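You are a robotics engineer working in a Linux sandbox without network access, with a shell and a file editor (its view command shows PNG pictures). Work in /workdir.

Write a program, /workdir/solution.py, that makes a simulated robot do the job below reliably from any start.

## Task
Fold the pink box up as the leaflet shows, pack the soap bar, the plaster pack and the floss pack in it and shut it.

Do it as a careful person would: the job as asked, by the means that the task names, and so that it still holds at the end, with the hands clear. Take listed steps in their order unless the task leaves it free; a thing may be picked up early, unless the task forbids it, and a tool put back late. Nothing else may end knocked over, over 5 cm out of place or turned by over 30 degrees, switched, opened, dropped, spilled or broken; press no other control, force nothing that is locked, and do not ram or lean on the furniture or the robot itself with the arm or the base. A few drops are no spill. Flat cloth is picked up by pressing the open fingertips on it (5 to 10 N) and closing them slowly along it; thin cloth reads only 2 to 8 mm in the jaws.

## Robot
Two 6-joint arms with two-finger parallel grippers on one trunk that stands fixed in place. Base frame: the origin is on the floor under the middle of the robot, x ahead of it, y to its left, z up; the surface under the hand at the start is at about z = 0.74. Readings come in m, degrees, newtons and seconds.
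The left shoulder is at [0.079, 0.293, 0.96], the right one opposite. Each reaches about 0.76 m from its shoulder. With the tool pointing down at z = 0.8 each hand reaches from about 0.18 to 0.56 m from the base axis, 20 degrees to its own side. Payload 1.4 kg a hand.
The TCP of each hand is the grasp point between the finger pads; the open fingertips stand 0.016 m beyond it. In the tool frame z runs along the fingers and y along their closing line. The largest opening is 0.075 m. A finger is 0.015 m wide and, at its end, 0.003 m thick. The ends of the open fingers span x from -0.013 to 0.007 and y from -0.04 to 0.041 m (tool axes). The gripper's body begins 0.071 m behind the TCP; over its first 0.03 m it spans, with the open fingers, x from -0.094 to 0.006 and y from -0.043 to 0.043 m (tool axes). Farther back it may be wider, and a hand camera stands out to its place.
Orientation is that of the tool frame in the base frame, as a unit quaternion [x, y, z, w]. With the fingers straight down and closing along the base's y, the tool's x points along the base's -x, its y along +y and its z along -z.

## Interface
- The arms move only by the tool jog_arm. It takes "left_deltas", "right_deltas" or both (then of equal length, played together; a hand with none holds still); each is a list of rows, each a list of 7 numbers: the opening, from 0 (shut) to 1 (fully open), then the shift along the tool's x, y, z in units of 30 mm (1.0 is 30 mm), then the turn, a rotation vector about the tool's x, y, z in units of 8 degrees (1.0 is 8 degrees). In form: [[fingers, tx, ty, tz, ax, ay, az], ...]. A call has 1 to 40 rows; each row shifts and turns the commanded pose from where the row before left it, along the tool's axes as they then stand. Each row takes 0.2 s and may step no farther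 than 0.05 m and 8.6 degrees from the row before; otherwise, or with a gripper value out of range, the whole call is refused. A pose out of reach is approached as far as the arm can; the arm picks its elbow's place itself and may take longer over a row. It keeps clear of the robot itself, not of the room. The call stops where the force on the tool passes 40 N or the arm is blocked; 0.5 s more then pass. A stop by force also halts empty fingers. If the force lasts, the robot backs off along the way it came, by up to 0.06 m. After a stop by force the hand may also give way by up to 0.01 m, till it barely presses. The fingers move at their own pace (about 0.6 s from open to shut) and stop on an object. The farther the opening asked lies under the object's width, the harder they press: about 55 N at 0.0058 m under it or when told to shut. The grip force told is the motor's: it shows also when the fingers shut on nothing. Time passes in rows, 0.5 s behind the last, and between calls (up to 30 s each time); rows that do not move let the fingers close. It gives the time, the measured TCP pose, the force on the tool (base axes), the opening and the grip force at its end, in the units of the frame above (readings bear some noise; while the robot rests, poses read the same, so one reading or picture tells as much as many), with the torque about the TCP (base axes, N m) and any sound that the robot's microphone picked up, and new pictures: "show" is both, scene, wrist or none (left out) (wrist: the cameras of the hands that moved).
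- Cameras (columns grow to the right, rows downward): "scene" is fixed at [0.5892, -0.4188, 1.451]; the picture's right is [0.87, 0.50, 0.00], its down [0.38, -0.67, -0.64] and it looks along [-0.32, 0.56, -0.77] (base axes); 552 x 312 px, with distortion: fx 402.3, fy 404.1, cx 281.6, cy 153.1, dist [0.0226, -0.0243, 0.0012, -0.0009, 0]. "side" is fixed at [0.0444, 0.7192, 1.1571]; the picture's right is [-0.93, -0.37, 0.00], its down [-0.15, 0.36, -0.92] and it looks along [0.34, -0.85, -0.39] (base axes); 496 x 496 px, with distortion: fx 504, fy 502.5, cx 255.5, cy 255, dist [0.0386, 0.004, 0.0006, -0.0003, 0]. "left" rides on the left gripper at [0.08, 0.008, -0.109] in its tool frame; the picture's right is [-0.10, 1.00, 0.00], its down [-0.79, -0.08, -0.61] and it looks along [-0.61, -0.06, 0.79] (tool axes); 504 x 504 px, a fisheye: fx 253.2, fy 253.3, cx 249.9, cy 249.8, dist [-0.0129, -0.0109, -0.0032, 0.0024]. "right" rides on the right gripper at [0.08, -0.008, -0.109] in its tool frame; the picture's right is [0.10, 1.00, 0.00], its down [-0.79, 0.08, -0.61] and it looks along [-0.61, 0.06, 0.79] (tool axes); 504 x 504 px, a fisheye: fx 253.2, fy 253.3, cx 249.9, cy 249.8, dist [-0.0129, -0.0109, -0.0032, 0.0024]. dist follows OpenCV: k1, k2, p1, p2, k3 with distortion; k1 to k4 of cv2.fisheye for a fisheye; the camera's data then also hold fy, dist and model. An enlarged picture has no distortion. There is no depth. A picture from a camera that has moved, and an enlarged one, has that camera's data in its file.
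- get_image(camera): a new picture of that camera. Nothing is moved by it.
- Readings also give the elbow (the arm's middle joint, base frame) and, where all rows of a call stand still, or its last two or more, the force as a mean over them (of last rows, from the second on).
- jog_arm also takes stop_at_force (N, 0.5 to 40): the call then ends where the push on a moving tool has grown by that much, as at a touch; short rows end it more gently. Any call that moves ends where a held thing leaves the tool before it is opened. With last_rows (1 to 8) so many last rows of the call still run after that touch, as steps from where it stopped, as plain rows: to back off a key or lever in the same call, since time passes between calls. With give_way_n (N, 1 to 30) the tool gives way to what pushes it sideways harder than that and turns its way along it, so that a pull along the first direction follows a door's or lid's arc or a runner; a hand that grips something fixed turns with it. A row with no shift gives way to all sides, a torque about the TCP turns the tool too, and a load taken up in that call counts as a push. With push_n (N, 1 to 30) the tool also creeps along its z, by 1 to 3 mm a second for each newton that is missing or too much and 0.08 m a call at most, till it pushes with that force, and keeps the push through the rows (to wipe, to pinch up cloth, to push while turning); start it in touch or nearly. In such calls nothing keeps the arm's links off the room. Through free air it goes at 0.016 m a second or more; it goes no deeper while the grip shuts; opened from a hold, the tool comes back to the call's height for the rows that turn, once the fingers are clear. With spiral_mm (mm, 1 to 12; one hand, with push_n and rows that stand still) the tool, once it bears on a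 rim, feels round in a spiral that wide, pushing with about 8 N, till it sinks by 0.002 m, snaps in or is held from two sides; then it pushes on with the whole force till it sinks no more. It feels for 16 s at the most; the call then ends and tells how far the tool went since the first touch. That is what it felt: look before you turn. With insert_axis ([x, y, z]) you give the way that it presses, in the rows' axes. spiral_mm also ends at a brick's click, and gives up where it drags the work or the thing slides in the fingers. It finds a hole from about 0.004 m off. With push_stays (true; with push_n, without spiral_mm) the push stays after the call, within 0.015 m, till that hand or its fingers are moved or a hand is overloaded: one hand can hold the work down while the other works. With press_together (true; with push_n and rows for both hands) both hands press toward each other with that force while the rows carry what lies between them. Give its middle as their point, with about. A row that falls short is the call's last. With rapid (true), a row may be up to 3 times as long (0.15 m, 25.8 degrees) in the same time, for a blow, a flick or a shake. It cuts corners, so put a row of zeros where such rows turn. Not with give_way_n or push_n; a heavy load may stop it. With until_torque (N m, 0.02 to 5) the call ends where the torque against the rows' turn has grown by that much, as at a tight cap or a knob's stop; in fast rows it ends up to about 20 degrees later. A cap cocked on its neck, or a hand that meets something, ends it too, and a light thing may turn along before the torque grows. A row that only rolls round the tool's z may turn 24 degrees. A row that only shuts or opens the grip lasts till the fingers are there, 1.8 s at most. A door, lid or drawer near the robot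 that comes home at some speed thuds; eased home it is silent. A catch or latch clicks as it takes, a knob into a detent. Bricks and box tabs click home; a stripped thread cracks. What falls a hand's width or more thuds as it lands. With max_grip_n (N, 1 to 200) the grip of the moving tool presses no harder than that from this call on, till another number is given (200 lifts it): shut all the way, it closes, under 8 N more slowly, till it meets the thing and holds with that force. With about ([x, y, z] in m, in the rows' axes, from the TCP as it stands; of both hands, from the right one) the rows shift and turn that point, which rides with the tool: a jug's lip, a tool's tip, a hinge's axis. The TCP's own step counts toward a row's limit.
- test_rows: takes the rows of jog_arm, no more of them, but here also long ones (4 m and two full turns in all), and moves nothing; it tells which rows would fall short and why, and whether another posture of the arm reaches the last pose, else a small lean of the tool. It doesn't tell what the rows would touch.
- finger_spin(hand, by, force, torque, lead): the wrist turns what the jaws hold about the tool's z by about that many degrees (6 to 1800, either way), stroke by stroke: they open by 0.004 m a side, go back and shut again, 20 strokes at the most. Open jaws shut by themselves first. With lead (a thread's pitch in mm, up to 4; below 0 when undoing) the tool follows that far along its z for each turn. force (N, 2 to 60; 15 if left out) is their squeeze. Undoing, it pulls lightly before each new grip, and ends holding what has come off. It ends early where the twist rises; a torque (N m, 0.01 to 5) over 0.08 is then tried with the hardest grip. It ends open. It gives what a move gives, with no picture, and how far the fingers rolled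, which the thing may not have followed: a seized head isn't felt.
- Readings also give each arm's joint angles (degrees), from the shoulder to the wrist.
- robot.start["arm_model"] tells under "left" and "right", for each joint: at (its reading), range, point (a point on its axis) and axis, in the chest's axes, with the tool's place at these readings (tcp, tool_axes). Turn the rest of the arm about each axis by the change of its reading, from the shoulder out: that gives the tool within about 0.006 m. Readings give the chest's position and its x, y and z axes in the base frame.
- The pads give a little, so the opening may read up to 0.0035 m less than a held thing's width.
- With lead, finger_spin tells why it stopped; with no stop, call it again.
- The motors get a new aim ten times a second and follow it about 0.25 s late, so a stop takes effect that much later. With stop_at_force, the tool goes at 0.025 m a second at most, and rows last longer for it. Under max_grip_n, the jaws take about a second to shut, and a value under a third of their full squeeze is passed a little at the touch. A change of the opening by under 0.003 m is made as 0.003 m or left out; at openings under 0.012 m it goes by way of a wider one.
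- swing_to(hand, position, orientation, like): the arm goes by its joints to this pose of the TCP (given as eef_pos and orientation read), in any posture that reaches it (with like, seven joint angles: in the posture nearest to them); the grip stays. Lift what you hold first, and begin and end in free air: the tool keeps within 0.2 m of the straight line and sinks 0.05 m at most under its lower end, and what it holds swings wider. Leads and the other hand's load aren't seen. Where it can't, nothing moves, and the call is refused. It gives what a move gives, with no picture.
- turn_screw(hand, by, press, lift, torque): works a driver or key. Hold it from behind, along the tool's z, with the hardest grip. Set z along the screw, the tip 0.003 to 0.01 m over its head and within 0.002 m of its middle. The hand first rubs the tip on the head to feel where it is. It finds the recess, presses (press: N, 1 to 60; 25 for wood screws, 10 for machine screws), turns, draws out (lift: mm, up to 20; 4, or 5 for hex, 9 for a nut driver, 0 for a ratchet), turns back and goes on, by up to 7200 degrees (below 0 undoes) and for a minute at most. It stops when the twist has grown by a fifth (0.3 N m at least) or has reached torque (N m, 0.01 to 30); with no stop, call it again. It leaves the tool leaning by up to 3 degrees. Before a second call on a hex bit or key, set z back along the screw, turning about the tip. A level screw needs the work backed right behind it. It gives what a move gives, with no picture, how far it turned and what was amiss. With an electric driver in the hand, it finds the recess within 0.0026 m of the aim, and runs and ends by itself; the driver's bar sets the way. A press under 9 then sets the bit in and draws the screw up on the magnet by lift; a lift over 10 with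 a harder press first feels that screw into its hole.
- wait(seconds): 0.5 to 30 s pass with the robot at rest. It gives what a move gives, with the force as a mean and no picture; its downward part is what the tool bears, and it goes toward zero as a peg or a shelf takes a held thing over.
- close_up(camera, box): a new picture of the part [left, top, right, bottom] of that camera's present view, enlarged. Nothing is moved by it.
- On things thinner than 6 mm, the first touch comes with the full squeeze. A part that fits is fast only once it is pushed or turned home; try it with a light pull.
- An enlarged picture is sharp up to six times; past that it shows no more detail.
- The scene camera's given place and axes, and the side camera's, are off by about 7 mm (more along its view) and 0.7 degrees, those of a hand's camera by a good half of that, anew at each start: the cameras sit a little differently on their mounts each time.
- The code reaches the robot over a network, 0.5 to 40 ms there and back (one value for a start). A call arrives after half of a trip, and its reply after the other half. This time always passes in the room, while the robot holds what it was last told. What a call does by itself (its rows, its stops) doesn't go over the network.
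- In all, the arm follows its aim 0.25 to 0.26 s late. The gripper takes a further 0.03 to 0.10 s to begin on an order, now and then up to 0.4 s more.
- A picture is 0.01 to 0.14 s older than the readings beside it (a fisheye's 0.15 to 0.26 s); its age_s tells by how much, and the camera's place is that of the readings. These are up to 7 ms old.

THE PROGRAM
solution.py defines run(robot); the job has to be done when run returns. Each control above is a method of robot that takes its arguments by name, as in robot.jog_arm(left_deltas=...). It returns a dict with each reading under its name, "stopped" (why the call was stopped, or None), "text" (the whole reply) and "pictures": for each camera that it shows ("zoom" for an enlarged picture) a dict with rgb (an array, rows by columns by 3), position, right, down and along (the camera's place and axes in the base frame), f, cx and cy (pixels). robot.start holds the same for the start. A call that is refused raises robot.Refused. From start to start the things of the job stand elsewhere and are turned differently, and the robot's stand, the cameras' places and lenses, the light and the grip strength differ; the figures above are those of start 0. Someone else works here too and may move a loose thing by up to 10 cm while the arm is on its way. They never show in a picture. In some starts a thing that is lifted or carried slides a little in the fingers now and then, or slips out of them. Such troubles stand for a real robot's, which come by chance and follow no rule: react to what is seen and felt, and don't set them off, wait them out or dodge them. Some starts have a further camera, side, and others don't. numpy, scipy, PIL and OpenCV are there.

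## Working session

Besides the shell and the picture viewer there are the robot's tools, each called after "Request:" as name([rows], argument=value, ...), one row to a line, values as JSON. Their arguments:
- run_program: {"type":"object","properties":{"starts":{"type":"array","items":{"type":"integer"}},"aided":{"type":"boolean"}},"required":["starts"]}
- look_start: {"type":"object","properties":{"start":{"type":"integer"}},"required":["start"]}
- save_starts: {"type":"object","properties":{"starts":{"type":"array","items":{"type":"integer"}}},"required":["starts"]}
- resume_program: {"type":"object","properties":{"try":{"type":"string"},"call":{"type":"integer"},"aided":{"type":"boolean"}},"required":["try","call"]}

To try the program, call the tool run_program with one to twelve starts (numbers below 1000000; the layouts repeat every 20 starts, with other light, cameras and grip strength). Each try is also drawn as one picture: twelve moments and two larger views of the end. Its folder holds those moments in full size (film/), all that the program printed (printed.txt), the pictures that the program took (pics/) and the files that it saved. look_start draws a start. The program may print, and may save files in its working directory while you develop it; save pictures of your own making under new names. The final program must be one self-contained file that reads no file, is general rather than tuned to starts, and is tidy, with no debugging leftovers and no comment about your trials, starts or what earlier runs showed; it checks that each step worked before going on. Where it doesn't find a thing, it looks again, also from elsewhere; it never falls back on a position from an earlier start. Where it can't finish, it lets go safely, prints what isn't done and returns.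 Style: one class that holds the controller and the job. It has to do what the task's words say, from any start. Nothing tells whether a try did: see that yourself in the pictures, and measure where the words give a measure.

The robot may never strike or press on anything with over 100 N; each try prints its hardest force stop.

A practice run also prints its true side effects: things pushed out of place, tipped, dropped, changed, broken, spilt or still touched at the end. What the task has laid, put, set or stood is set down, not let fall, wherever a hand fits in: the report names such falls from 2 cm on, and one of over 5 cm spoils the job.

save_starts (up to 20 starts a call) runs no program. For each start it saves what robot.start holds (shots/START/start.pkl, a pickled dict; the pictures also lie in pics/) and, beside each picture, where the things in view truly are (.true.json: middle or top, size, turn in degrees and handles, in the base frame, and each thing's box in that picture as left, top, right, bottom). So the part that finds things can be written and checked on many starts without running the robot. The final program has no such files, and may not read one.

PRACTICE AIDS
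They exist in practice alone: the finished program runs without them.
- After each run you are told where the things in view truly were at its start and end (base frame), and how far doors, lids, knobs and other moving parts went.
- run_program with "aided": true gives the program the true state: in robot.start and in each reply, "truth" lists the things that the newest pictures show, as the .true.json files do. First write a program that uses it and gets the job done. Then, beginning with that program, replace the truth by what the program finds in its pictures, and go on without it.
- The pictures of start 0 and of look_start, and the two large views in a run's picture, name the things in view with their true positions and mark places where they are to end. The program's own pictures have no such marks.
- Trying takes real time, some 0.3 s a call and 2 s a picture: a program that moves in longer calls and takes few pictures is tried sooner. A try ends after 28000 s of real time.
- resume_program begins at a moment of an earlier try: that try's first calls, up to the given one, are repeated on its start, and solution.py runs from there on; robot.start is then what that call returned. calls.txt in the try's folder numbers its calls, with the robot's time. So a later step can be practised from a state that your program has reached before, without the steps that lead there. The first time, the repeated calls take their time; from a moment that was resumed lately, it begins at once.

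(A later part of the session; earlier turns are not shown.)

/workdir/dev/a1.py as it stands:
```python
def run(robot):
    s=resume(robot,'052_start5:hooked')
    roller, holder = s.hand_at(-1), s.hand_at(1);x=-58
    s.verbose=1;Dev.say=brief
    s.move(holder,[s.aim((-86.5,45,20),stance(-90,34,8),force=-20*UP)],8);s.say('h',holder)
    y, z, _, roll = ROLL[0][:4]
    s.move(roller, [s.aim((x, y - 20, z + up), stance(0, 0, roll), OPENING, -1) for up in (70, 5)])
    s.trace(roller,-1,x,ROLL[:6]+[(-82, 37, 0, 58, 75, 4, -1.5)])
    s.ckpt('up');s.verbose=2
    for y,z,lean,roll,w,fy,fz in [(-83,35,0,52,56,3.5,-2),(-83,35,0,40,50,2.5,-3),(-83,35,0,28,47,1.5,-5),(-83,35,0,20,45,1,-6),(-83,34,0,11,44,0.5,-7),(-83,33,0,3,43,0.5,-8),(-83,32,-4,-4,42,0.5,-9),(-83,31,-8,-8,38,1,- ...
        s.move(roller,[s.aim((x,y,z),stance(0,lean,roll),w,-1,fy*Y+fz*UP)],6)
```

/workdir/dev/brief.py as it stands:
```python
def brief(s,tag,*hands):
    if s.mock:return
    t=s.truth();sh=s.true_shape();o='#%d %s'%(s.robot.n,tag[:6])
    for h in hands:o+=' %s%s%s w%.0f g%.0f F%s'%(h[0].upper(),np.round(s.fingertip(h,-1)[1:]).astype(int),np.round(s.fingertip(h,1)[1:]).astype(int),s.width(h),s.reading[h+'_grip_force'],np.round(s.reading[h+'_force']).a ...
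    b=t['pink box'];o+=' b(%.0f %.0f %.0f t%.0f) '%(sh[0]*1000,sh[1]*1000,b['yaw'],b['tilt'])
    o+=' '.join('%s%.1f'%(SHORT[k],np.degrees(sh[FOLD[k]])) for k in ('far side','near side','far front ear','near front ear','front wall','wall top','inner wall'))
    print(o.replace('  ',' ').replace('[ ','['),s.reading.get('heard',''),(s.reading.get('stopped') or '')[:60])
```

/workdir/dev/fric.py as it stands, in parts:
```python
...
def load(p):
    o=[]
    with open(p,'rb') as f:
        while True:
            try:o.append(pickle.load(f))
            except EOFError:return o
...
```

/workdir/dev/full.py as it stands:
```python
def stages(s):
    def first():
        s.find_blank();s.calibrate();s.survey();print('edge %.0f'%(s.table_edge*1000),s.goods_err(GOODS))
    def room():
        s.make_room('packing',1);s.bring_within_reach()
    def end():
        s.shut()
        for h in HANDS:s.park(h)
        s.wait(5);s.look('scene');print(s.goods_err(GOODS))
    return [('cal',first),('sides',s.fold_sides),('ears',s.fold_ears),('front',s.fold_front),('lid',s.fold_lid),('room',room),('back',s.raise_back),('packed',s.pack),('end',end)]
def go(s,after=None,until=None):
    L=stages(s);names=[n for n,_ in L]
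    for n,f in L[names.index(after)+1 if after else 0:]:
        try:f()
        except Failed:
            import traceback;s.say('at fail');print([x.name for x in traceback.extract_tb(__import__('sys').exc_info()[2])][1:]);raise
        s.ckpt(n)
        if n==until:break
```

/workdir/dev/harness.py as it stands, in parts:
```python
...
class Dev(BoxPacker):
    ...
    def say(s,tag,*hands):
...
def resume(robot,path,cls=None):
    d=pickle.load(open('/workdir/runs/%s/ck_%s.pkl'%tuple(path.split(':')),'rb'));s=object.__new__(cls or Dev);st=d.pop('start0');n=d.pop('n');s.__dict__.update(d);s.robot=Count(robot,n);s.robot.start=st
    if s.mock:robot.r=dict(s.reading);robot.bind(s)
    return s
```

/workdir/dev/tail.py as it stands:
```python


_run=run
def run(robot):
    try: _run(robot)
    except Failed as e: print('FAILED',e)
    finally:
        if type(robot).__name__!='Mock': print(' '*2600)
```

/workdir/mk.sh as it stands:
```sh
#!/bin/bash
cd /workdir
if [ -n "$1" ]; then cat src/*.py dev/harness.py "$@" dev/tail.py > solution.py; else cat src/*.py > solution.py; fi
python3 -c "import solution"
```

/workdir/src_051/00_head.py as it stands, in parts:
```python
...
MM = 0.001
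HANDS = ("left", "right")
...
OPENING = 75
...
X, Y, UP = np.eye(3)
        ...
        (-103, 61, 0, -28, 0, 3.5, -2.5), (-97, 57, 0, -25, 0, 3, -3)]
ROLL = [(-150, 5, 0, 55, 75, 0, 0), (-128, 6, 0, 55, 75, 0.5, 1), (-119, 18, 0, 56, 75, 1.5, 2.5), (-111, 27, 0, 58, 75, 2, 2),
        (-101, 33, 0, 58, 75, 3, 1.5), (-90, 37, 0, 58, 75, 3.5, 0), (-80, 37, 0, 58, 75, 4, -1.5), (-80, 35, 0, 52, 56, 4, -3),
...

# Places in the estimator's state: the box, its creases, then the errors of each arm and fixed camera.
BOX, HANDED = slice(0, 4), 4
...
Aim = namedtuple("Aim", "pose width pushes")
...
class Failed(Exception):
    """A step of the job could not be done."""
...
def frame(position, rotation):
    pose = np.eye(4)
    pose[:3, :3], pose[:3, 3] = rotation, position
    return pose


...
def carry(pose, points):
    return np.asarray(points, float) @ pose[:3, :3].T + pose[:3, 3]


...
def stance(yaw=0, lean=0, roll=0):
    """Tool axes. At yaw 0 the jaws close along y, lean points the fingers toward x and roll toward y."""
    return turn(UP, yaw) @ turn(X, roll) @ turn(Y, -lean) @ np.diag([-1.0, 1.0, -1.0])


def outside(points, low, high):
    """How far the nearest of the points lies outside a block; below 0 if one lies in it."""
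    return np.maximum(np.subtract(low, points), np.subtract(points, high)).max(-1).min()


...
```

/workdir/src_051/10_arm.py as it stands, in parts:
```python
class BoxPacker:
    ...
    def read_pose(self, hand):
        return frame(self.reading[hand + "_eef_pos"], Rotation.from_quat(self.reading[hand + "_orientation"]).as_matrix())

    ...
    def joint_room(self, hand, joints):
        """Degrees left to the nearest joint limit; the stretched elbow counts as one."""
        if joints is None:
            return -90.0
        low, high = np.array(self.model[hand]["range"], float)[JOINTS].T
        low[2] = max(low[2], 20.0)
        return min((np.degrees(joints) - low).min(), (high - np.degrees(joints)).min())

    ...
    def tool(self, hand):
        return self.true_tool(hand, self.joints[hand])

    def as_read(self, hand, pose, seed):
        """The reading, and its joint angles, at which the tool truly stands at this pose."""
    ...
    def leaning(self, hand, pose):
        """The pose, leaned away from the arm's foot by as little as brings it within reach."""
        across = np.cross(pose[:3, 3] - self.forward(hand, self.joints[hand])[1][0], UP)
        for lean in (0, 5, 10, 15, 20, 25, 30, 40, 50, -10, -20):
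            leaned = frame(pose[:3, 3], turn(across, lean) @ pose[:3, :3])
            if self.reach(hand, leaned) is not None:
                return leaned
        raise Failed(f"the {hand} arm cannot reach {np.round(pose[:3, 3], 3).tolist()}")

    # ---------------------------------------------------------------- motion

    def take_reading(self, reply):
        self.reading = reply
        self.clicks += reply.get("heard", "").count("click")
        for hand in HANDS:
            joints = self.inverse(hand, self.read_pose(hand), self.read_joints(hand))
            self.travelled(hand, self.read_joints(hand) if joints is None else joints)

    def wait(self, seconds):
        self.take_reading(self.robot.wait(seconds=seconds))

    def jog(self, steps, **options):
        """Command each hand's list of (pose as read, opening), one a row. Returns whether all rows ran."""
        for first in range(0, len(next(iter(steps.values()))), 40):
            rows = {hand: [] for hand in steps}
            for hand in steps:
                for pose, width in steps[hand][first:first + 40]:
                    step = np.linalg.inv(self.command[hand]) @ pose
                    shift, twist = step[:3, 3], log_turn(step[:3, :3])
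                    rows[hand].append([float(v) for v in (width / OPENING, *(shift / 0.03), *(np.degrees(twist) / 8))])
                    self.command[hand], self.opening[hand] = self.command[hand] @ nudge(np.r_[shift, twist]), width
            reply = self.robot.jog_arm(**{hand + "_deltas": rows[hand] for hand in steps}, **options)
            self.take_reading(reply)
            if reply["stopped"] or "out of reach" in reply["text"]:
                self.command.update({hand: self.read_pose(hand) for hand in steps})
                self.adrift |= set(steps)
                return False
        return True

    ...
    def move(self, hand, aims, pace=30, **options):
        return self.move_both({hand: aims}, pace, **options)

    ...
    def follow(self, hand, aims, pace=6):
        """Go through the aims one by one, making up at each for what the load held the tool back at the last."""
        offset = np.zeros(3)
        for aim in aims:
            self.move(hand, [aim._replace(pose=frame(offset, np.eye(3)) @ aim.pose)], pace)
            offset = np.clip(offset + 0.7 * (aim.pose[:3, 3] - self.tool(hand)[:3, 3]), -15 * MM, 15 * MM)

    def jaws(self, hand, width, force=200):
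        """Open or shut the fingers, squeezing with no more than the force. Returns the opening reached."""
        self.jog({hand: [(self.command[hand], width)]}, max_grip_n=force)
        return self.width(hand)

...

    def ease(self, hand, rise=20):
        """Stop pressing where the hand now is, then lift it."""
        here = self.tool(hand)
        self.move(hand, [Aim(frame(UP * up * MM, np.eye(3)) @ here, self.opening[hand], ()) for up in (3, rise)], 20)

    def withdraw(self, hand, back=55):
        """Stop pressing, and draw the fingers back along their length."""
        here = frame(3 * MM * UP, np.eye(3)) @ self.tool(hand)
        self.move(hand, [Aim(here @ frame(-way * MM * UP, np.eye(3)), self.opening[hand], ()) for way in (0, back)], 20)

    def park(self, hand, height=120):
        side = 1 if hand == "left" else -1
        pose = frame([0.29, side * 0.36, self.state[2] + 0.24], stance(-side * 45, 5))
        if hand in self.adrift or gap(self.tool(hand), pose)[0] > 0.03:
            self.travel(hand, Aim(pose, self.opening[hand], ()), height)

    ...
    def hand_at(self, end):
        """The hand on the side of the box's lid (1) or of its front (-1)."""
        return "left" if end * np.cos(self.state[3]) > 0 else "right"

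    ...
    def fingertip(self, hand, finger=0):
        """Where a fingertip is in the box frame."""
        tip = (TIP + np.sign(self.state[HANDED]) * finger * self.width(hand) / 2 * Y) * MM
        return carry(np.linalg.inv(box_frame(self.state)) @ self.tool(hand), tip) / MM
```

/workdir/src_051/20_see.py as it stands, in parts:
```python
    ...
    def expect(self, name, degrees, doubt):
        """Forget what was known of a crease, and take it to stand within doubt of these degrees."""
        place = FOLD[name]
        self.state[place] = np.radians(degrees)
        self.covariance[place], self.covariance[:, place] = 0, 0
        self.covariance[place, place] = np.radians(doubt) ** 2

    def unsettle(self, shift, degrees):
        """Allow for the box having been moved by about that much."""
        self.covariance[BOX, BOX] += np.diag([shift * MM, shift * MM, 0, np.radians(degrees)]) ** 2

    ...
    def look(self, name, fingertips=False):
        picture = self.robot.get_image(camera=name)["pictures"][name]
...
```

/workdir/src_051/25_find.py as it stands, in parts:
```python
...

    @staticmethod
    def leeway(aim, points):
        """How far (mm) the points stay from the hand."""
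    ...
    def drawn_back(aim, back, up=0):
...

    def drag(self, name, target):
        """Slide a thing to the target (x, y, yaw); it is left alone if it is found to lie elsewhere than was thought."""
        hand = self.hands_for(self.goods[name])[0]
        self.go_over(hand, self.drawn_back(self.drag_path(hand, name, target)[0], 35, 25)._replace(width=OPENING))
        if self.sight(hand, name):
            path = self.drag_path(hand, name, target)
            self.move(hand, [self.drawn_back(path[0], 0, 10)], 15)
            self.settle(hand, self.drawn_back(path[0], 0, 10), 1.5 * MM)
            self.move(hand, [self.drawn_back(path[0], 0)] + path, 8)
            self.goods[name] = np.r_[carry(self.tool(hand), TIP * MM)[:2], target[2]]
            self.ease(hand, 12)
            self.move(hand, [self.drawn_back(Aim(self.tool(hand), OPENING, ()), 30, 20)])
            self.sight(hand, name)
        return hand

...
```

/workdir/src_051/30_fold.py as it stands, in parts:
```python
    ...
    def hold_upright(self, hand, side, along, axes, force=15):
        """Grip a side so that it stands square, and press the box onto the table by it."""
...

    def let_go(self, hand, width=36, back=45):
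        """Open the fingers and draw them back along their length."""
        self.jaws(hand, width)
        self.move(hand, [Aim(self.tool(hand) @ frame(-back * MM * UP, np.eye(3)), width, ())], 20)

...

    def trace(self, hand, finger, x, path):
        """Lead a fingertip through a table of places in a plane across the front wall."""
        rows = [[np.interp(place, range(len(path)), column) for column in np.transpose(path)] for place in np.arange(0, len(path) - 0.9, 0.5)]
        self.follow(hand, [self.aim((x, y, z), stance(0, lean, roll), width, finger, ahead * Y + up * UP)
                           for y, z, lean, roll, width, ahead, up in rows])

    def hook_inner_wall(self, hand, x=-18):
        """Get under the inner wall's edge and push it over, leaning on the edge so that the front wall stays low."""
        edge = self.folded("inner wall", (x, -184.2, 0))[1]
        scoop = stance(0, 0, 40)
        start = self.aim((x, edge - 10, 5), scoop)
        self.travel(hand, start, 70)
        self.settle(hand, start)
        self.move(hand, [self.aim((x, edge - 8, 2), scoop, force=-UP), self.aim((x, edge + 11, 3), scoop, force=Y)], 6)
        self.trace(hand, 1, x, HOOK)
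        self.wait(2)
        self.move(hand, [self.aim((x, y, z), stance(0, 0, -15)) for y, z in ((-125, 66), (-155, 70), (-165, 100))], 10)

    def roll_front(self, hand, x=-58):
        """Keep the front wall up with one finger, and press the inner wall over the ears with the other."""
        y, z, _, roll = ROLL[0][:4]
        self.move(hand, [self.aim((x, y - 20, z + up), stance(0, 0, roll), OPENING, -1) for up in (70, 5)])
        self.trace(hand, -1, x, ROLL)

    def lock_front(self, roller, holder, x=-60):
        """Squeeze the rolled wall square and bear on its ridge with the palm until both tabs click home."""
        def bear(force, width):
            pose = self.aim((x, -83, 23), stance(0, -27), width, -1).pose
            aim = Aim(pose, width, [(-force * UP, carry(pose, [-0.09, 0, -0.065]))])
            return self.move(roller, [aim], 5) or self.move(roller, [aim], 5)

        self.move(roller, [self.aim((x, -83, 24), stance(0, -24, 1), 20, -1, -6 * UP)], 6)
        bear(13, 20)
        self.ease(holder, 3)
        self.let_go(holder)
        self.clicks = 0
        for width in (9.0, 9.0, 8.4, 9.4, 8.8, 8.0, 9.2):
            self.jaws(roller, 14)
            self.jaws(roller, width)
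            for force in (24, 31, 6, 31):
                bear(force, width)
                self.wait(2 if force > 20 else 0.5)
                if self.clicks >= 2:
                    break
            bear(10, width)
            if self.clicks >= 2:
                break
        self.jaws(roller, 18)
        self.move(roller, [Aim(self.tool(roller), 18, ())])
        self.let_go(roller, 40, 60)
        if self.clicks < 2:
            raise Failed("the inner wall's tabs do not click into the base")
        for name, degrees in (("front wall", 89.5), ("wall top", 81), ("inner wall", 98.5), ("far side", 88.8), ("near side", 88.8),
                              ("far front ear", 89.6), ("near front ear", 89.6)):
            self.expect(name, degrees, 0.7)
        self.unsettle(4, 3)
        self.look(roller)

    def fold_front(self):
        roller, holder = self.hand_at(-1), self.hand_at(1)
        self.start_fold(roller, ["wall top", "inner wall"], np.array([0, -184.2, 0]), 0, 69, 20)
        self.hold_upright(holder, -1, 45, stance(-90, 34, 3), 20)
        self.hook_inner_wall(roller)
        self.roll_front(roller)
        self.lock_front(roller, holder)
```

Request:
resume_program(try="052_start5", call=243, aided=true)

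```text
start 5: the program ran to its end; ended at 443 s after 27 calls; force stops 0; side effects: postbox roll is still touched; postbox inner is still touched; postbox left side is still touched; picture: runs/054_start5/film.png
truly, at the start (base frame, m): pink box middle [0.329, -0.015, 0.741], turned 7.0 degrees; soap bar middle [0.549, 0.208, 0.75], turned 98.0 degrees; pink box inside top [0.329, -0.014, 0.743], turned 7.0 degrees; plaster pack middle [0.529, 0.059, 0.749], turned -75.0 degrees; floss pack middle [0.548, -0.097, 0.749], turned -102.0 degrees; pink box front wall middle [0.342, -0.121, 0.741], turned to -0.0 degrees (shut 90.0, open 0.0); pink box wall top middle [0.345, -0.149, 0.741], turned to -0.0 degrees (shut 90.0, open 0.0); pink box inner wall middle [0.349, -0.176, 0.741], turned to 0.0 degrees (shut 90.0, open 0.0); pink box left front ear middle [0.232, -0.136, 0.741], turned to -0.0 degrees (shut 90.0, open 0.0); pink box left side middle [0.219, -0.029, 0.741], turned to 0.0 degrees (shut 90.0, open 0.0); pink box right front ear middle [0.452, -0.109, 0.741], turned to -0.0 degrees (shut 90.0, open 0.0); pink box right side middle [0.439, -0.002, 0.741], turned to 0.0 degrees (shut 90.0, open 0.0); pink box back wall middle [0.316, 0.09, 0.741], turned to -0.0 degrees (shut 90.0, open 0.0); pink box lid middle [0.304, 0.19, 0.741], turned to 0.0 degrees (shut 90.0, open 0.0); pink box left back ear middle [0.206, 0.076, 0.741], turned to 0.0 degrees (shut 90.0, open 0.0); pink box left lid wing middle [0.203, 0.181, 0.741], turned to 0.0 degrees (shut 90.0, open 0.0)
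truly, at the end (base frame, m): pink box middle [0.381, -0.031, 0.741], turned -1.0 degrees; soap bar middle [0.549, 0.208, 0.75], turned 98.0 degrees; pink box inside top [0.381, -0.03, 0.743], turned -1.0 degrees; plaster pack middle [0.529, 0.059, 0.749], turned -75.0 degrees; floss pack middle [0.548, -0.097, 0.749], turned -102.0 degrees; pink box left back ear middle [0.32, 0.048, 0.769], turned to 90.4 degrees (shut 90.0, open 0.0); pink box left front ear middle [0.318, -0.099, 0.769], turned to 110.2 degrees (shut 90.0, open 0.0); pink box wall top middle [0.38, -0.11, 0.794], turned to 13.5 degrees (shut 90.0, open 0.0); pink box left side middle [0.291, -0.03, 0.766], turned to 83.3 degrees (shut 90.0, open 0.0); pink box inner wall middle [0.38, -0.086, 0.792], turned to 86.0 degrees (shut 90.0, open 0.0); pink box front wall middle [0.38, -0.112, 0.766], turned to 92.0 degrees (shut 90.0, open 0.0); pink box back wall middle [0.382, 0.075, 0.742], turned to 0.0 degrees (shut 90.0, open 0.0); pink box right front ear middle [0.441, -0.104, 0.77], turned to 103.1 degrees (shut 90.0, open 0.0); pink box right back ear middle [0.445, 0.048, 0.77], turned to 84.9 degrees (shut 90.0, open 0.0); pink box left lid wing middle [0.283, 0.181, 0.742], turned to 0.0 degrees (shut 90.0, open 0.0); pink box right side middle [0.471, -0.033, 0.766], turned to 82.0 degrees (shut 90.0, open 0.0)
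truly, parts that move: pink box front wall turns from 90 (shut) to 0 (open) degrees: -0 at the start, -0 to 93.4 on the way, 92 at the end; pink box wall top turns from 90 (shut) to 0 (open) degrees: -0 at the start, -0 to 18 on the way, 13.5 at the end; pink box inner wall turns from 90 (shut) to 0 (open) degrees: 0 at the start, 0 to 86 on the way, 86 at the end; pink box left front ear turns from 90 (shut) to 0 (open) degrees: -0 at the start, -0 to 126.1 on the way, 110.2 at the end; pink box left side turns from 90 (shut) to 0 (open) degrees: 0 at the start, 0 to 87.1 on the way, 83.3 at the end; pink box right front ear turns from 90 (shut) to 0 (open) degrees: -0 at the start, -0 to 105.3 on the way, 103.1 at the end; pink box right side turns from 90 (shut) to 0 (open) degrees: 0 at the start, 0 to 82 on the way, 82 at the end; pink box back wall turns from 90 (shut) to 0 (open) degrees: -0 at the start, -0 to -0 on the way, 0 at the end
```

```bash
cd /workdir; grep -v '^ *$' runs/054_start5/printed.txt | cut -c1-170
```

```text
#244 h L[51 14][51 14] w2 g34 F[1 -1 20] b(381 -32 -1 t0) FS74.2 NS83.4 ff94.0 nf94.6 FW14.8 WT10.9 IW49.0  
#258 CKPT u b(381 -32 -1 t0) FS74.2 NS83.0 ff94.0 nf94.6 FW83.2 WT10.8 IW49.0  
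#259 run R[-82 31][-48 76] w56 g1 F[1 -1 1] b(381 -32 -1 t0) FS74.2 NS83.0 ff94.0 nf94.6 FW85.5 WT11.5 IW54.7  
#260 run R[-81 32][-43 65] w50 g0 F[0 -3 3] b(381 -32 -1 t0) FS75.2 NS83.0 ff100.6 nf104.4 FW91.8 WT13.4 IW60.8  
#261 run R[-81 36][-41 59] w47 g0 F[-2 -4 7] b(381 -32 -1 t0) FS76.6 NS82.8 ff103.9 nf126.1 FW93.4 WT14.4 IW65.4  
#262 run R[-84 40][-40 58] w47 g0 F[-2 -4 11] b(381 -32 -1 t0) FS77.3 NS82.7 ff104.5 nf126.1 FW93.4 WT15.1 IW68.4  
#263 run R[-83 46][-40 55] w44 g0 F[-2 -6 16] b(381 -32 -1 t0) FS78.1 NS82.7 ff104.9 nf124.9 FW93.3 WT15.6 IW71.5  
#264 run R[-83 51][-40 54] w43 g0 F[1 -6 22] b(381 -32 -1 t0) FS78.9 NS82.7 ff105.2 nf123.5 FW93.2 WT16.9 IW73.0  
#265 run R[-83 55][-40 53] w43 g0 F[0 -3 21] b(381 -32 -1 t0) FS79.8 NS82.8 ff105.3 nf120.5 FW93.0 WT17.6 IW74.8  
#266 run R[-77 56][-40 53] w37 g0 F[0 -4 21] b(381 -32 -1 t0) FS80.6 NS82.8 ff105.1 nf117.3 FW92.8 WT18.0 IW76.7  
#267 run R[-76 55][-41 53] w35 g9 F[0 -3 21] b(381 -32 -1 t0) FS81.1 NS82.9 ff104.7 nf113.3 FW92.5 WT17.8 IW78.6  
#268 run R[-77 54][-47 53] w30 g10 F[0 -3 20] b(381 -32 -1 t0) FS81.6 NS83.0 ff103.4 nf110.6 FW92.2 WT13.4 IW85.2  
#269 run R[-77 54][-53 55] w25 g12 F[2 -3 19] b(381 -32 -1 t0) FS81.9 NS83.2 ff103.3 nf110.5 FW92.1 WT13.7 IW85.5  
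#270 run R[-77 56][-61 57] w17 g11 F[1 -1 19] b(381 -31 -1 t0) FS82.0 NS83.3 ff103.1 nf110.2 FW92.0 WT13.5 IW86.0  
```

```bash
cd /workdir; sed -i 's/stance(-90,34,8)/stance(-90,34,-3)/' dev/a1.py; ./mk.sh dev/full.py dev/brief.py dev/a1.py
```

```text
(no output)
```

Request:
resume_program(try="052_start5", call=243, aided=true)

```text
start 5: the program ran to its end; ended at 446 s after 27 calls; force stops 0; side effects: postbox front is still touched; postbox inner is still touched; postbox left side is still touched; picture: runs/055_start5/film.png
truly, at the start (base frame, m): pink box middle [0.329, -0.015, 0.741], turned 7.0 degrees; soap bar middle [0.549, 0.208, 0.75], turned 98.0 degrees; pink box inside top [0.329, -0.014, 0.743], turned 7.0 degrees; plaster pack middle [0.529, 0.059, 0.749], turned -75.0 degrees; floss pack middle [0.548, -0.097, 0.749], turned -102.0 degrees; pink box front wall middle [0.342, -0.121, 0.741], turned to -0.0 degrees (shut 90.0, open 0.0); pink box wall top middle [0.345, -0.149, 0.741], turned to -0.0 degrees (shut 90.0, open 0.0); pink box inner wall middle [0.349, -0.176, 0.741], turned to 0.0 degrees (shut 90.0, open 0.0); pink box left front ear middle [0.232, -0.136, 0.741], turned to -0.0 degrees (shut 90.0, open 0.0); pink box left side middle [0.219, -0.029, 0.741], turned to 0.0 degrees (shut 90.0, open 0.0); pink box right front ear middle [0.452, -0.109, 0.741], turned to -0.0 degrees (shut 90.0, open 0.0); pink box right side middle [0.439, -0.002, 0.741], turned to 0.0 degrees (shut 90.0, open 0.0); pink box back wall middle [0.316, 0.09, 0.741], turned to -0.0 degrees (shut 90.0, open 0.0); pink box lid middle [0.304, 0.19, 0.741], turned to 0.0 degrees (shut 90.0, open 0.0); pink box left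 back ear middle [0.206, 0.076, 0.741], turned to 0.0 degrees (shut 90.0, open 0.0); pink box left lid wing middle [0.203, 0.181, 0.741], turned to 0.0 degrees (shut 90.0, open 0.0)
truly, at the end (base frame, m): pink box middle [0.389, -0.028, 0.742], turned 0.0 degrees; soap bar middle [0.549, 0.208, 0.75], turned 98.0 degrees; pink box inside top [0.389, -0.027, 0.743], turned 0.0 degrees; plaster pack middle [0.529, 0.059, 0.749], turned -75.0 degrees; floss pack middle [0.548, -0.097, 0.749], turned -102.0 degrees; pink box left front ear middle [0.333, -0.107, 0.765], turned to 90.3 degrees (shut 90.0, open 0.0); pink box left back ear middle [0.33, 0.049, 0.765], turned to 90.4 degrees (shut 90.0, open 0.0); pink box inner wall middle [0.39, -0.1, 0.771], turned to 124.3 degrees (shut 90.0, open 0.0); pink box front wall middle [0.39, -0.11, 0.766], turned to 90.5 degrees (shut 90.0, open 0.0); pink box wall top middle [0.39, -0.107, 0.793], turned to 45.1 degrees (shut 90.0, open 0.0); pink box left side middle [0.303, -0.029, 0.766], turned to 91.4 degrees (shut 90.0, open 0.0); pink box back wall middle [0.389, 0.078, 0.742], turned to -0.2 degrees (shut 90.0, open 0.0); pink box right front ear middle [0.448, -0.106, 0.767], turned to 89.9 degrees (shut 90.0, open 0.0); pink box right back ear middle [0.449, 0.053, 0.767], turned to 84.9 degrees (shut 90.0, open 0.0); pink box right side middle [0.477, -0.028, 0.766], turned to 87.2 degrees (shut 90.0, open 0.0); pink box left lid wing middle [0.287, 0.182, 0.742], turned to 0.0 degrees (shut 90.0, open 0.0)
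truly, parts that move: pink box front wall turns from 90 (shut) to 0 (open) degrees: -0 at the start, -0 to 90.9 on the way, 90.5 at the end; pink box wall top turns from 90 (shut) to 0 (open) degrees: -0 at the start, -0 to 45.1 on the way, 45.1 at the end; pink box inner wall turns from 90 (shut) to 0 (open) degrees: 0 at the start, 0 to 125.2 on the way, 124.3 at the end; pink box left front ear turns from 90 (shut) to 0 (open) degrees: -0 at the start, -0 to 94.6 on the way, 90.3 at the end; pink box left side turns from 90 (shut) to 0 (open) degrees: 0 at the start, 0 to 92 on the way, 91.4 at the end; pink box right front ear turns from 90 (shut) to 0 (open) degrees: -0 at the start, -0 to 101.4 on the way, 89.9 at the end; pink box right side turns from 90 (shut) to 0 (open) degrees: 0 at the start, 0 to 87.2 on the way, 87.2 at the end; pink box back wall turns from 90 (shut) to 0 (open) degrees: -0 at the start, -0.2 to 0.5 on the way, -0.2 at the end
```

```bash
cd /workdir; grep -v '^ *$' runs/055_start5/printed.txt | cut -c1-170
```

```text
#244 h L[50 15][50 15] w2 g34 F[0 1 20] b(381 -32 -1 t0) FS74.2 NS92.0 ff94.0 nf94.6 FW14.8 WT10.9 IW49.0  
#258 CKPT u b(381 -32 -1 t0) FS74.2 NS92.0 ff94.0 nf94.6 FW84.6 WT10.8 IW49.0  
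#259 run R[-82 31][-48 75] w56 g0 F[-1 -2 0] b(381 -32 -1 t0) FS74.2 NS92.0 ff94.0 nf94.6 FW86.0 WT11.6 IW54.3  
#260 run R[-82 33][-44 66] w50 g0 F[0 -3 4] b(381 -32 -1 t0) FS75.0 NS92.0 ff98.8 nf94.6 FW90.7 WT13.4 IW60.8  
#261 run R[-84 38][-43 61] w47 g0 F[0 -9 11] b(381 -32 -1 t0) FS75.8 NS92.0 ff99.6 nf94.6 FW90.9 WT13.7 IW65.8  
#262 run R[-86 42][-43 58] w46 g0 F[0 -7 14] b(381 -32 -1 t0) FS76.9 NS92.0 ff100.3 nf94.6 FW90.9 WT14.5 IW70.5  
#263 run R[-85 43][-43 53] w43 g0 F[-1 -5 14] b(381 -32 -1 t0) FS79.8 NS92.0 ff101.4 nf94.6 FW90.9 WT18.3 IW76.2  
#264 run R[-85 48][-42 51] w43 g0 F[-1 -6 20] b(381 -32 -1 t0) FS80.9 NS92.0 ff101.4 nf94.6 FW90.9 WT18.9 IW79.3  
#265 run R[-82 28][-39 26] w44 g1 F[0 0 3] b(381 -32 -1 t0) FS83.8 NS92.0 ff91.5 nf94.6 FW90.6 WT24.5 IW106.8  
#266 run R[-82 18][-42 13] w40 g15 F[-1 -3 3] b(381 -32 -1 t0) FS84.8 NS92.0 ff90.9 nf94.6 FW90.6 WT20.6 IW116.9  
#267 run R[-80 16][-46 13] w34 g26 F[-3 -1 2] b(381 -32 -1 t0) FS85.4 NS92.0 ff90.4 nf94.6 FW90.5 WT23.7 IW121.2  
#268 run R[-83 16][-56 14] w27 g5 F[-1 -1 0] b(381 -34 -1 t1) FS86.8 NS92.0 ff89.9 nf91.1 FW90.4 WT31.0 IW125.2  stopped in row 2 (right hand): the held thing left the to
#269 run R[-82 14][-60 14] w22 g5 F[0 0 0] b(383 -32 -1 t0) FS87.0 NS92.0 ff89.9 nf91.1 FW90.5 WT37.0 IW124.8  stopped in row 3 (right hand): the held thing left the tool
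#270 run R[-79 16][-64 17] w15 g7 F[-2 -1 2] b(389 -28 0 t0) FS87.2 NS91.4 ff89.9 nf90.3 FW90.5 WT45.0 IW124.3  
```

```bash
cd /workdir; python3 - <<'EOF'
import pickle,numpy as np
np.set_printoptions(precision=1,suppress=True)
for run,a,b in (('055_start5',264,270),('051_start9',235,243)):
    f=open('runs/%s/jogs.pkl'%run,'rb')
    while True:
        try:d=pickle.load(f)
        except EOFError:break
        r=d['reading']
        if a<=d['n']<=b:print(d['n'],np.array(r['left_eef_pos'])*1000,r['left_force'],r['left_grip_force'],r['stopped'])
EOF
```

```text
264 [288.3  11.1 777.1] [0.3, -1.3, 18.0] 34.3 None
265 [288.2  11.1 777.2] [-0.6, -0.8, 20.6] 34.5 None
266 [288.   11.1 777.3] [-1.6, 0.2, 19.5] 34.5 None
267 [288.   11.1 777.3] [-0.6, -0.9, 19.8] 34.6 None
268 [292.2   6.4 782. ] [0.1, 1.0, 0.3] 34.2 stopped in row 2 (right hand): the held thing left the tool; the commanded pose is now the measured one
269 [294.6   8.3 781.7] [0.7, 1.2, 0.2] 34.3 stopped in row 3 (right hand): the held thing left the tool; the commanded pose is now the measured one
270 [298.9   9.5 782. ] [-1.2, 2.1, 1.8] 34.5 None
235 [266.2  18.1 776.8] [-1.0, -0.4, 19.7] 33.5 None
236 [266.2  18.1 776.8] [0.1, 1.0, 19.8] 33.8 None
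237 [271.9  10.1 782.6] [0.2, 0.1, -0.1] 33.4 stopped in row 2 (right hand): the held thing left the tool; the commanded pose is now the measured one
238 [273.1  12.9 781.7] [0.8, -0.3, 0.2] 33.1 None
239 [272.9  11.7 782.5] [-0.6, -0.2, -1.8] 33.4 stopped in row 2 (right hand): the held thing left the tool; the commanded pose is now the measured one
240 [274.2  13.1 782.2] [0.7, -0.5, -1.5] 34.1 stopped in row 6 (right hand): the held thing left the tool; the commanded pose is now the measured one
241 [274.4  13.5 782. ] [0.0, 1.0, -0.4] 33.7 None
242 [274.5  13.5 782. ] [0.6, -1.3, -2.8] 33.5 None
243 [271.2  11.3 799.1] [0.1, -0.4, -2.3] 29.9 stopped in row 7 (left hand): the arm was blocked; the commanded pose is now the measured one
```

```bash
cd /workdir; cp -r src src_055
python3 - <<'EOF'
import re
def sub(f,a,b,n=1):
    s=open(f).read();assert s.count(a)>=1,(f,a);open(f,'w').write(s.replace(a,b) if n==0 else s.replace(a,b,n))
sub('src/10_arm.py','''                self.command.update({hand: self.read_pose(hand) for hand in steps})
                self.adrift |= set(steps)
''','''                halted = HANDS if reply["stopped"] else steps
                self.command.update({hand: self.read_pose(hand) for hand in halted})
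                self.adrift |= set(halted)
''')
s=open('src/00_head.py').read()
a=s.index('ROLL = [');b=s.index('# Places in the estimator')
s=s[:a]+'''RAISE = [(-150, 5, 0, 55, 75, 0, 0), (-128, 6, 0, 55, 75, 0.5, 1), (-119, 18, 0, 56, 75, 1.5, 2.5), (-111, 27, 0, 58, 75, 2, 2),
         (-101, 33, 0, 58, 75, 3, 1.5), (-90, 37, 0, 58, 75, 3.5, 0), (-81, 37, 0, 58, 75, 4, -1.5)]
PRESS = [(-83, 35, 0, 52, 56, 3.5, -2), (-83, 35, 0, 40, 50, 2.5, -3), (-83, 35, 0, 28, 46, 1.5, -5), (-83, 35, 0, 20, 43, 1, -6),
         (-83, 34, 0, 11, 41, 0.5, -7), (-83, 33, 0, 4, 41, 0.5, -8), (-83, 32, 0, 0, 41, -1, -9), (-83, 32, 0, 0, 41, -3, -11),
         (-83, 32, 0, 0, 41, 2, -13), (-83, 32, 0, 0, 41, -4, -15), (-83, 32, 0, 0, 41, 2, -17), (-83, 32, 0, 0, 41, -5, -17)]
SQUEEZE = [(-83, 27, -6, 0, 36, 1, -3), (-83, 26, -16, 1, 26, 1, -3), (-83, 24, -24, 1, 15, 0, -3)]

'''+s[b:]
open('src/00_head.py','w').write(s)
s=open('src/30_fold.py').read()
a=s.index('    def trace(self');b=s.index('    def hook_inner_wall')
s=s[:a]+'''    def at_front(self, finger, x, row):
        y, z, lean, roll, width, ahead, up = row
        return self.aim((x, y, z), stance(0, lean, roll), width, finger, ahead * Y + up * UP)

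    def trace(self, hand, finger, x, path):
        """Lead a fingertip through a table of places in a plane across the front wall."""
        rows = [[np.interp(place, range(len(path)), column) for column in np.transpose(path)] for place in np.arange(0, len(path) - 0.9, 0.5)]
        self.follow(hand, [self.at_front(finger, x, row) for row in rows])

'''+s[b:]
a=s.index('    def roll_front(self');b=s.index('    def fold_front')
s=s[:a]+'''    def roll_front(self, hand, x=-58):
        """Keep the front wall up with one finger, and press the inner wall over the ears with the other."""
        y, z, _, roll = RAISE[0][:4]
        self.move(hand, [self.aim((x, y - 20, z + up), stance(0, 0, roll), OPENING, -1) for up in (70, 5)])
        self.trace(hand, -1, x, RAISE)
        for row in PRESS:
            if not self.move(hand, [self.at_front(-1, x, row)], 6) or self.fingertip(hand, 1)[2] < 36:
                break
        if self.fingertip(hand, 1)[2] > 40:
            raise Failed("the inner wall does not go down over the ears")
        self.trace(hand, -1, x, SQUEEZE)

    def lock_front(self, hand, x=-60):
        """Squeeze the rolled wall square and bear on its ridge with the palm until both tabs click home."""
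        def bear(force, width):
            pose = self.aim((x, -83, 23), stance(0, -27), width, -1).pose
            aim = Aim(pose, width, [(-force * UP, carry(pose, [-0.09, 0, -0.065]))])
            if not (self.move(hand, [aim], 5) or self.move(hand, [aim], 5)) or self.fingertip(hand)[2] > 42:
                raise Failed("the hand cannot bear on the front wall")

        self.clicks = 0
        for width in (9.2, 9.0, 8.4, 9.4, 8.8, 8.0, 9.2):
            self.jaws(hand, 15)
            bear(10, 15)
            self.jaws(hand, width)
            for force in (24, 31, 6, 31):
                bear(force, width)
                self.wait(2 if force > 20 else 0.5)
                if self.clicks >= 2:
                    break
            bear(10, width)
            if self.clicks >= 2:
                break
        self.jaws(hand, 18)
        self.let_go(hand, 40, 60)
        if self.clicks < 2:
            raise Failed("the inner wall's tabs do not click into the base")
        for name, degrees in (("front wall", 89.5), ("wall top", 81), ("inner wall", 98.5), ("far side", 88.8), ("near side", 88.8),
                              ("far front ear", 89.6), ("near front ear", 89.6)):
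            self.expect(name, degrees, 0.7)
        self.unsettle(4, 3)
        self.look(hand)

'''+s[b:]
s=s.replace('''        self.hold_upright(holder, -1, 45, stance(-90, 34, 3), 20)
        self.hook_inner_wall(roller)
        self.roll_front(roller)
        self.lock_front(roller, holder)''','''        self.hold_upright(holder, -1, 45, stance(-90, 34, -2.5), 20)
        self.hook_inner_wall(roller)
        self.roll_front(roller)
        self.let_go(holder)
        self.lock_front(roller)''')
s=s.replace('''        """Open the fingers and draw them back along their length."""
        self.jaws(hand, width)
''','''        """Stop pressing, open the fingers and draw them back along their length."""
        self.ease(hand, 0)
        self.jaws(hand, width)
''')
open('src/30_fold.py','w').write(s)
s=open('src/10_arm.py').read()
a=s.index('    def ease(self');b=s.index('    def park(self')
s=s[:a]+'''    def drawn_back(self, hand, pose, back, up=0):
        """The pose, drawn back along the fingers and lifted (mm), and leaned where the arm needs that."""
        return self.leaning(hand, frame(up * MM * UP, np.eye(3)) @ pose @ frame(-back * MM * UP, np.eye(3)))

    def ease(self, hand, rise=0, back=0):
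        """Stop pressing where the hand now is, then lift it and draw its fingers back along their length."""
        here = self.tool(hand)
        slack = 1.5 + 0.15 * np.clip(self.reading[hand + "_force"][2], 0, 25)
        poses = [frame(slack * MM * UP, np.eye(3)) @ here] + [self.drawn_back(hand, here, back, rise + slack)] * bool(rise or back)
        self.move(hand, [Aim(pose, self.opening[hand], ()) for pose in poses], 20)

'''+s[b:]
open('src/10_arm.py','w').write(s)
EOF
grep -n "drawn_back\|withdraw\|\.ease(\|let_go" src/*.py
```

```text
src/10_arm.py:248:    def drawn_back(self, hand, pose, back, up=0):
src/10_arm.py:256:        poses = [frame(slack * MM * UP, np.eye(3)) @ here] + [self.drawn_back(hand, here, back, rise + slack)] * bool(rise or back)
src/25_find.py:140:                if self.within_reach(hand, [aim, self.drawn_back(aim, -10)]):
src/25_find.py:141:                    return aim if min(self.leeway(self.drawn_back(aim, 0, up), obstacles) for up in (0, 50, 100)) > 4 else None
src/25_find.py:151:    def drawn_back(aim, back, up=0):
src/25_find.py:158:        self.go_over(hand, self.drawn_back(self.drag_path(hand, name, target)[0], 35, 25)._replace(width=OPENING))
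src/25_find.py:161:            self.move(hand, [self.drawn_back(path[0], 0, 10)], 15)
src/25_find.py:162:            self.settle(hand, self.drawn_back(path[0], 0, 10), 1.5 * MM)
src/25_find.py:163:            self.move(hand, [self.drawn_back(path[0], 0)] + path, 8)
src/25_find.py:165:            self.ease(hand, 12)
src/25_find.py:166:            self.move(hand, [self.drawn_back(Aim(self.tool(hand), OPENING, ()), 30, 20)])
src/30_fold.py:60:        self.ease(hand, 40)
src/30_fold.py:122:        self.ease(holder)
src/30_fold.py:153:    def let_go(self, hand, width=36, back=45):
src/30_fold.py:155:        self.ease(hand, 0)
src/30_fold.py:183:        self.let_go(hand)
src/30_fold.py:196:        self.ease(hand, 90)
src/30_fold.py:225:        self.ease(sweeper, 55)
src/30_fold.py:226:        self.let_go(holder)
src/30_fold.py:291:        self.let_go(hand, 40, 60)
src/30_fold.py:306:        self.let_go(holder)
src/40_lid.py:9:        self.withdraw(holder)
src/40_lid.py:43:        self.let_go(hand, 30, 35)
src/40_lid.py:67:        self.ease(holder, 70)
src/40_lid.py:100:        self.withdraw(tucker, 45)
src/40_lid.py:122:        self.ease(closer, 60)
src/40_lid.py:123:        self.ease(tucker, 50)
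src/45_pack.py:67:            self.ease(hand, 60)
src/45_pack.py:94:        self.move(hand, [self.drawn_back(Aim(self.tool(hand), width + 8, ()), 0, up) for up in (3, 75)], 15)
src/45_pack.py:106:            self.move(hand, [Aim(self.leaning(hand, self.drawn_back(Aim(self.tool(hand), 0, ()), 0, 15).pose), OPENING, ())])
```

```bash
cd /workdir; python3 - <<'EOF'
def sub(f,a,b,n=1):
    s=open(f).read();assert s.count(a)>=1,(f,a);open(f,'w').write(s.replace(a,b) if n==0 else s.replace(a,b,n))
s=open('src/10_arm.py').read()
a=s.index('    def drawn_back(self');b=s.index('    def park(self')
s=s[:a]+'''    def ease(self, hand, rise=0, back=0):
        """Stop pressing where the hand now is, then lift it and draw its fingers back along their length (mm)."""
        here = drawn_back(Aim(self.tool(hand), self.opening[hand], ()), 0, 0.15 * np.clip(self.reading[hand + "_force"][2], 0, 25))
        aims = [here] + [drawn_back(here, back, rise)] * bool(rise or back)
        self.move(hand, [self.adapted(hand, aim) for aim in aims], 20)

'''+s[b:]
s=s.replace('''    # ---------------------------------------------------------------- motion
''','''    def adapted(self, hand, aim):
        """The aim, leaned if the arm cannot get there from its present posture."""
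        joints = self.as_read(hand, aim.pose, self.joints[hand])[1]
        return aim if self.joint_room(hand, joints) > 1 else aim._replace(pose=self.leaning(hand, aim.pose))

    # ---------------------------------------------------------------- motion
''')
open('src/10_arm.py','w').write(s)
sub('src/00_head.py','''def outside(points''','''def drawn_back(aim, back, up=0):
    """The aim, drawn back along the fingers and lifted (mm), without its pushes."""
    return Aim(frame(up * MM * UP, np.eye(3)) @ aim.pose @ frame(-back * MM * UP, np.eye(3)), aim.width, ())


def outside(points''')
s=open('src/25_find.py').read()
a=s.index('    @staticmethod\n    def drawn_back');b=s.index('    def drag(self')
s=s[:a]+s[b:]
s=s.replace('self.drawn_back(','drawn_back(')
open('src/25_find.py','w').write(s)
sub('src/45_pack.py','self.drawn_back(','drawn_back(',0)
sub('src/40_lid.py','self.withdraw(holder)','self.ease(holder, 0, 55)')
sub('src/40_lid.py','self.withdraw(tucker, 45)','self.ease(tucker, 3, 45)')
sub('src/30_fold.py','''        self.ease(holder)
''','''        self.ease(holder, 20)
''')
sub('src/30_fold.py','''        self.ease(hand, 0)
        self.jaws(hand, width)
        self.move(hand, [Aim(self.tool(hand) @ frame(-back * MM * UP, np.eye(3)), width, ())], 20)
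''','''        self.ease(hand)
        self.jaws(hand, width)
        self.ease(hand, 0, back)
''')
EOF
cat > dev/a1.py <<'EOF'
def run(robot):
    s=resume(robot,'052_start5:hooked')
    roller, holder = s.hand_at(-1), s.hand_at(1);x=-58
    s.verbose=2;Dev.say=brief
    s.move(holder,[s.aim((-86.5,45,20),stance(-90,34,-2.5),force=-20*UP)],8);s.say('h',holder)
    s.roll_front(roller);s.let_go(holder);s.lock_front(roller)
EOF
./mk.sh dev/full.py dev/brief.py dev/a1.py
```

```text
(no output)
```

Request:
resume_program(try="052_start5", call=243, aided=true)

```text
start 5: the program ran to its end; ended at 460 s after 37 calls; force stops 0; side effects: postbox front is still touched; postbox inner is still touched; postbox roll is still touched; picture: runs/056_start5/film.png
truly, at the start (base frame, m): pink box middle [0.329, -0.015, 0.741], turned 7.0 degrees; soap bar middle [0.549, 0.208, 0.75], turned 98.0 degrees; pink box inside top [0.329, -0.014, 0.743], turned 7.0 degrees; plaster pack middle [0.529, 0.059, 0.749], turned -75.0 degrees; floss pack middle [0.548, -0.097, 0.749], turned -102.0 degrees; pink box front wall middle [0.342, -0.121, 0.741], turned to -0.0 degrees (shut 90.0, open 0.0); pink box wall top middle [0.345, -0.149, 0.741], turned to -0.0 degrees (shut 90.0, open 0.0); pink box inner wall middle [0.349, -0.176, 0.741], turned to 0.0 degrees (shut 90.0, open 0.0); pink box left front ear middle [0.232, -0.136, 0.741], turned to -0.0 degrees (shut 90.0, open 0.0); pink box left side middle [0.219, -0.029, 0.741], turned to 0.0 degrees (shut 90.0, open 0.0); pink box right front ear middle [0.452, -0.109, 0.741], turned to -0.0 degrees (shut 90.0, open 0.0); pink box right side middle [0.439, -0.002, 0.741], turned to 0.0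 degrees (shut 90.0, open 0.0); pink box back wall middle [0.316, 0.09, 0.741], turned to -0.0 degrees (shut 90.0, open 0.0); pink box lid middle [0.304, 0.19, 0.741], turned to 0.0 degrees (shut 90.0, open 0.0); pink box left back ear middle [0.206, 0.076, 0.741], turned to 0.0 degrees (shut 90.0, open 0.0); pink box left lid wing middle [0.203, 0.181, 0.741], turned to 0.0 degrees (shut 90.0, open 0.0)
truly, at the end (base frame, m): pink box middle [0.382, -0.034, 0.742], turned 0.0 degrees; soap bar middle [0.549, 0.208, 0.75], turned 98.0 degrees; pink box inside top [0.382, -0.032, 0.744], turned 0.0 degrees; plaster pack middle [0.529, 0.059, 0.749], turned -75.0 degrees; floss pack middle [0.548, -0.097, 0.749], turned -102.0 degrees; pink box left front ear middle [0.323, -0.111, 0.768], turned to 90.0 degrees (shut 90.0, open 0.0); pink box left back ear middle [0.322, 0.047, 0.768], turned to 87.0 degrees (shut 90.0, open 0.0); pink box inner wall middle [0.381, -0.108, 0.771], turned to 119.5 degrees (shut 90.0, open 0.0); pink box front wall middle [0.381, -0.115, 0.767], turned to 90.5 degrees (shut 90.0, open 0.0); pink box wall top middle [0.381, -0.112, 0.793], turned to 58.8 degrees (shut 90.0, open 0.0); pink box left side middle [0.294, -0.033, 0.767], turned to 87.9 degrees (shut 90.0, open 0.0); pink box right front ear middle [0.439, -0.112, 0.768], turned to 90.0 degrees (shut 90.0, open 0.0); pink box back wall middle [0.382, 0.073, 0.742], turned to 0.1 degrees (shut 90.0, open 0.0); pink box left lid wing middle [0.282, 0.177, 0.742], turned to 0.0 degrees (shut 90.0, open 0.0); pink box right back ear middle [0.442, 0.047, 0.767], turned to 84.9 degrees (shut 90.0, open 0.0); pink box right side middle [0.469, -0.034, 0.766], turned to 87.9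 degrees (shut 90.0, open 0.0)
truly, parts that move: pink box front wall turns from 90 (shut) to 0 (open) degrees: -0 at the start, -0 to 92.1 on the way, 90.5 at the end; pink box wall top turns from 90 (shut) to 0 (open) degrees: -0 at the start, -0 to 58.9 on the way, 58.8 at the end; pink box inner wall turns from 90 (shut) to 0 (open) degrees: 0 at the start, 0 to 127.1 on the way, 119.5 at the end; pink box left front ear turns from 90 (shut) to 0 (open) degrees: -0 at the start, -0 to 138.9 on the way, 90 at the end; pink box left side turns from 90 (shut) to 0 (open) degrees: 0 at the start, 0 to 92.2 on the way, 87.9 at the end; pink box right front ear turns from 90 (shut) to 0 (open) degrees: -0 at the start, -0 to 103.7 on the way, 90 at the end; pink box right side turns from 90 (shut) to 0 (open) degrees: 0 at the start, 0 to 87.9 on the way, 87.9 at the end; pink box back wall turns from 90 (shut) to 0 (open) degrees: -0 at the start, -0.7 to 0.4 on the way, 0.1 at the end
```

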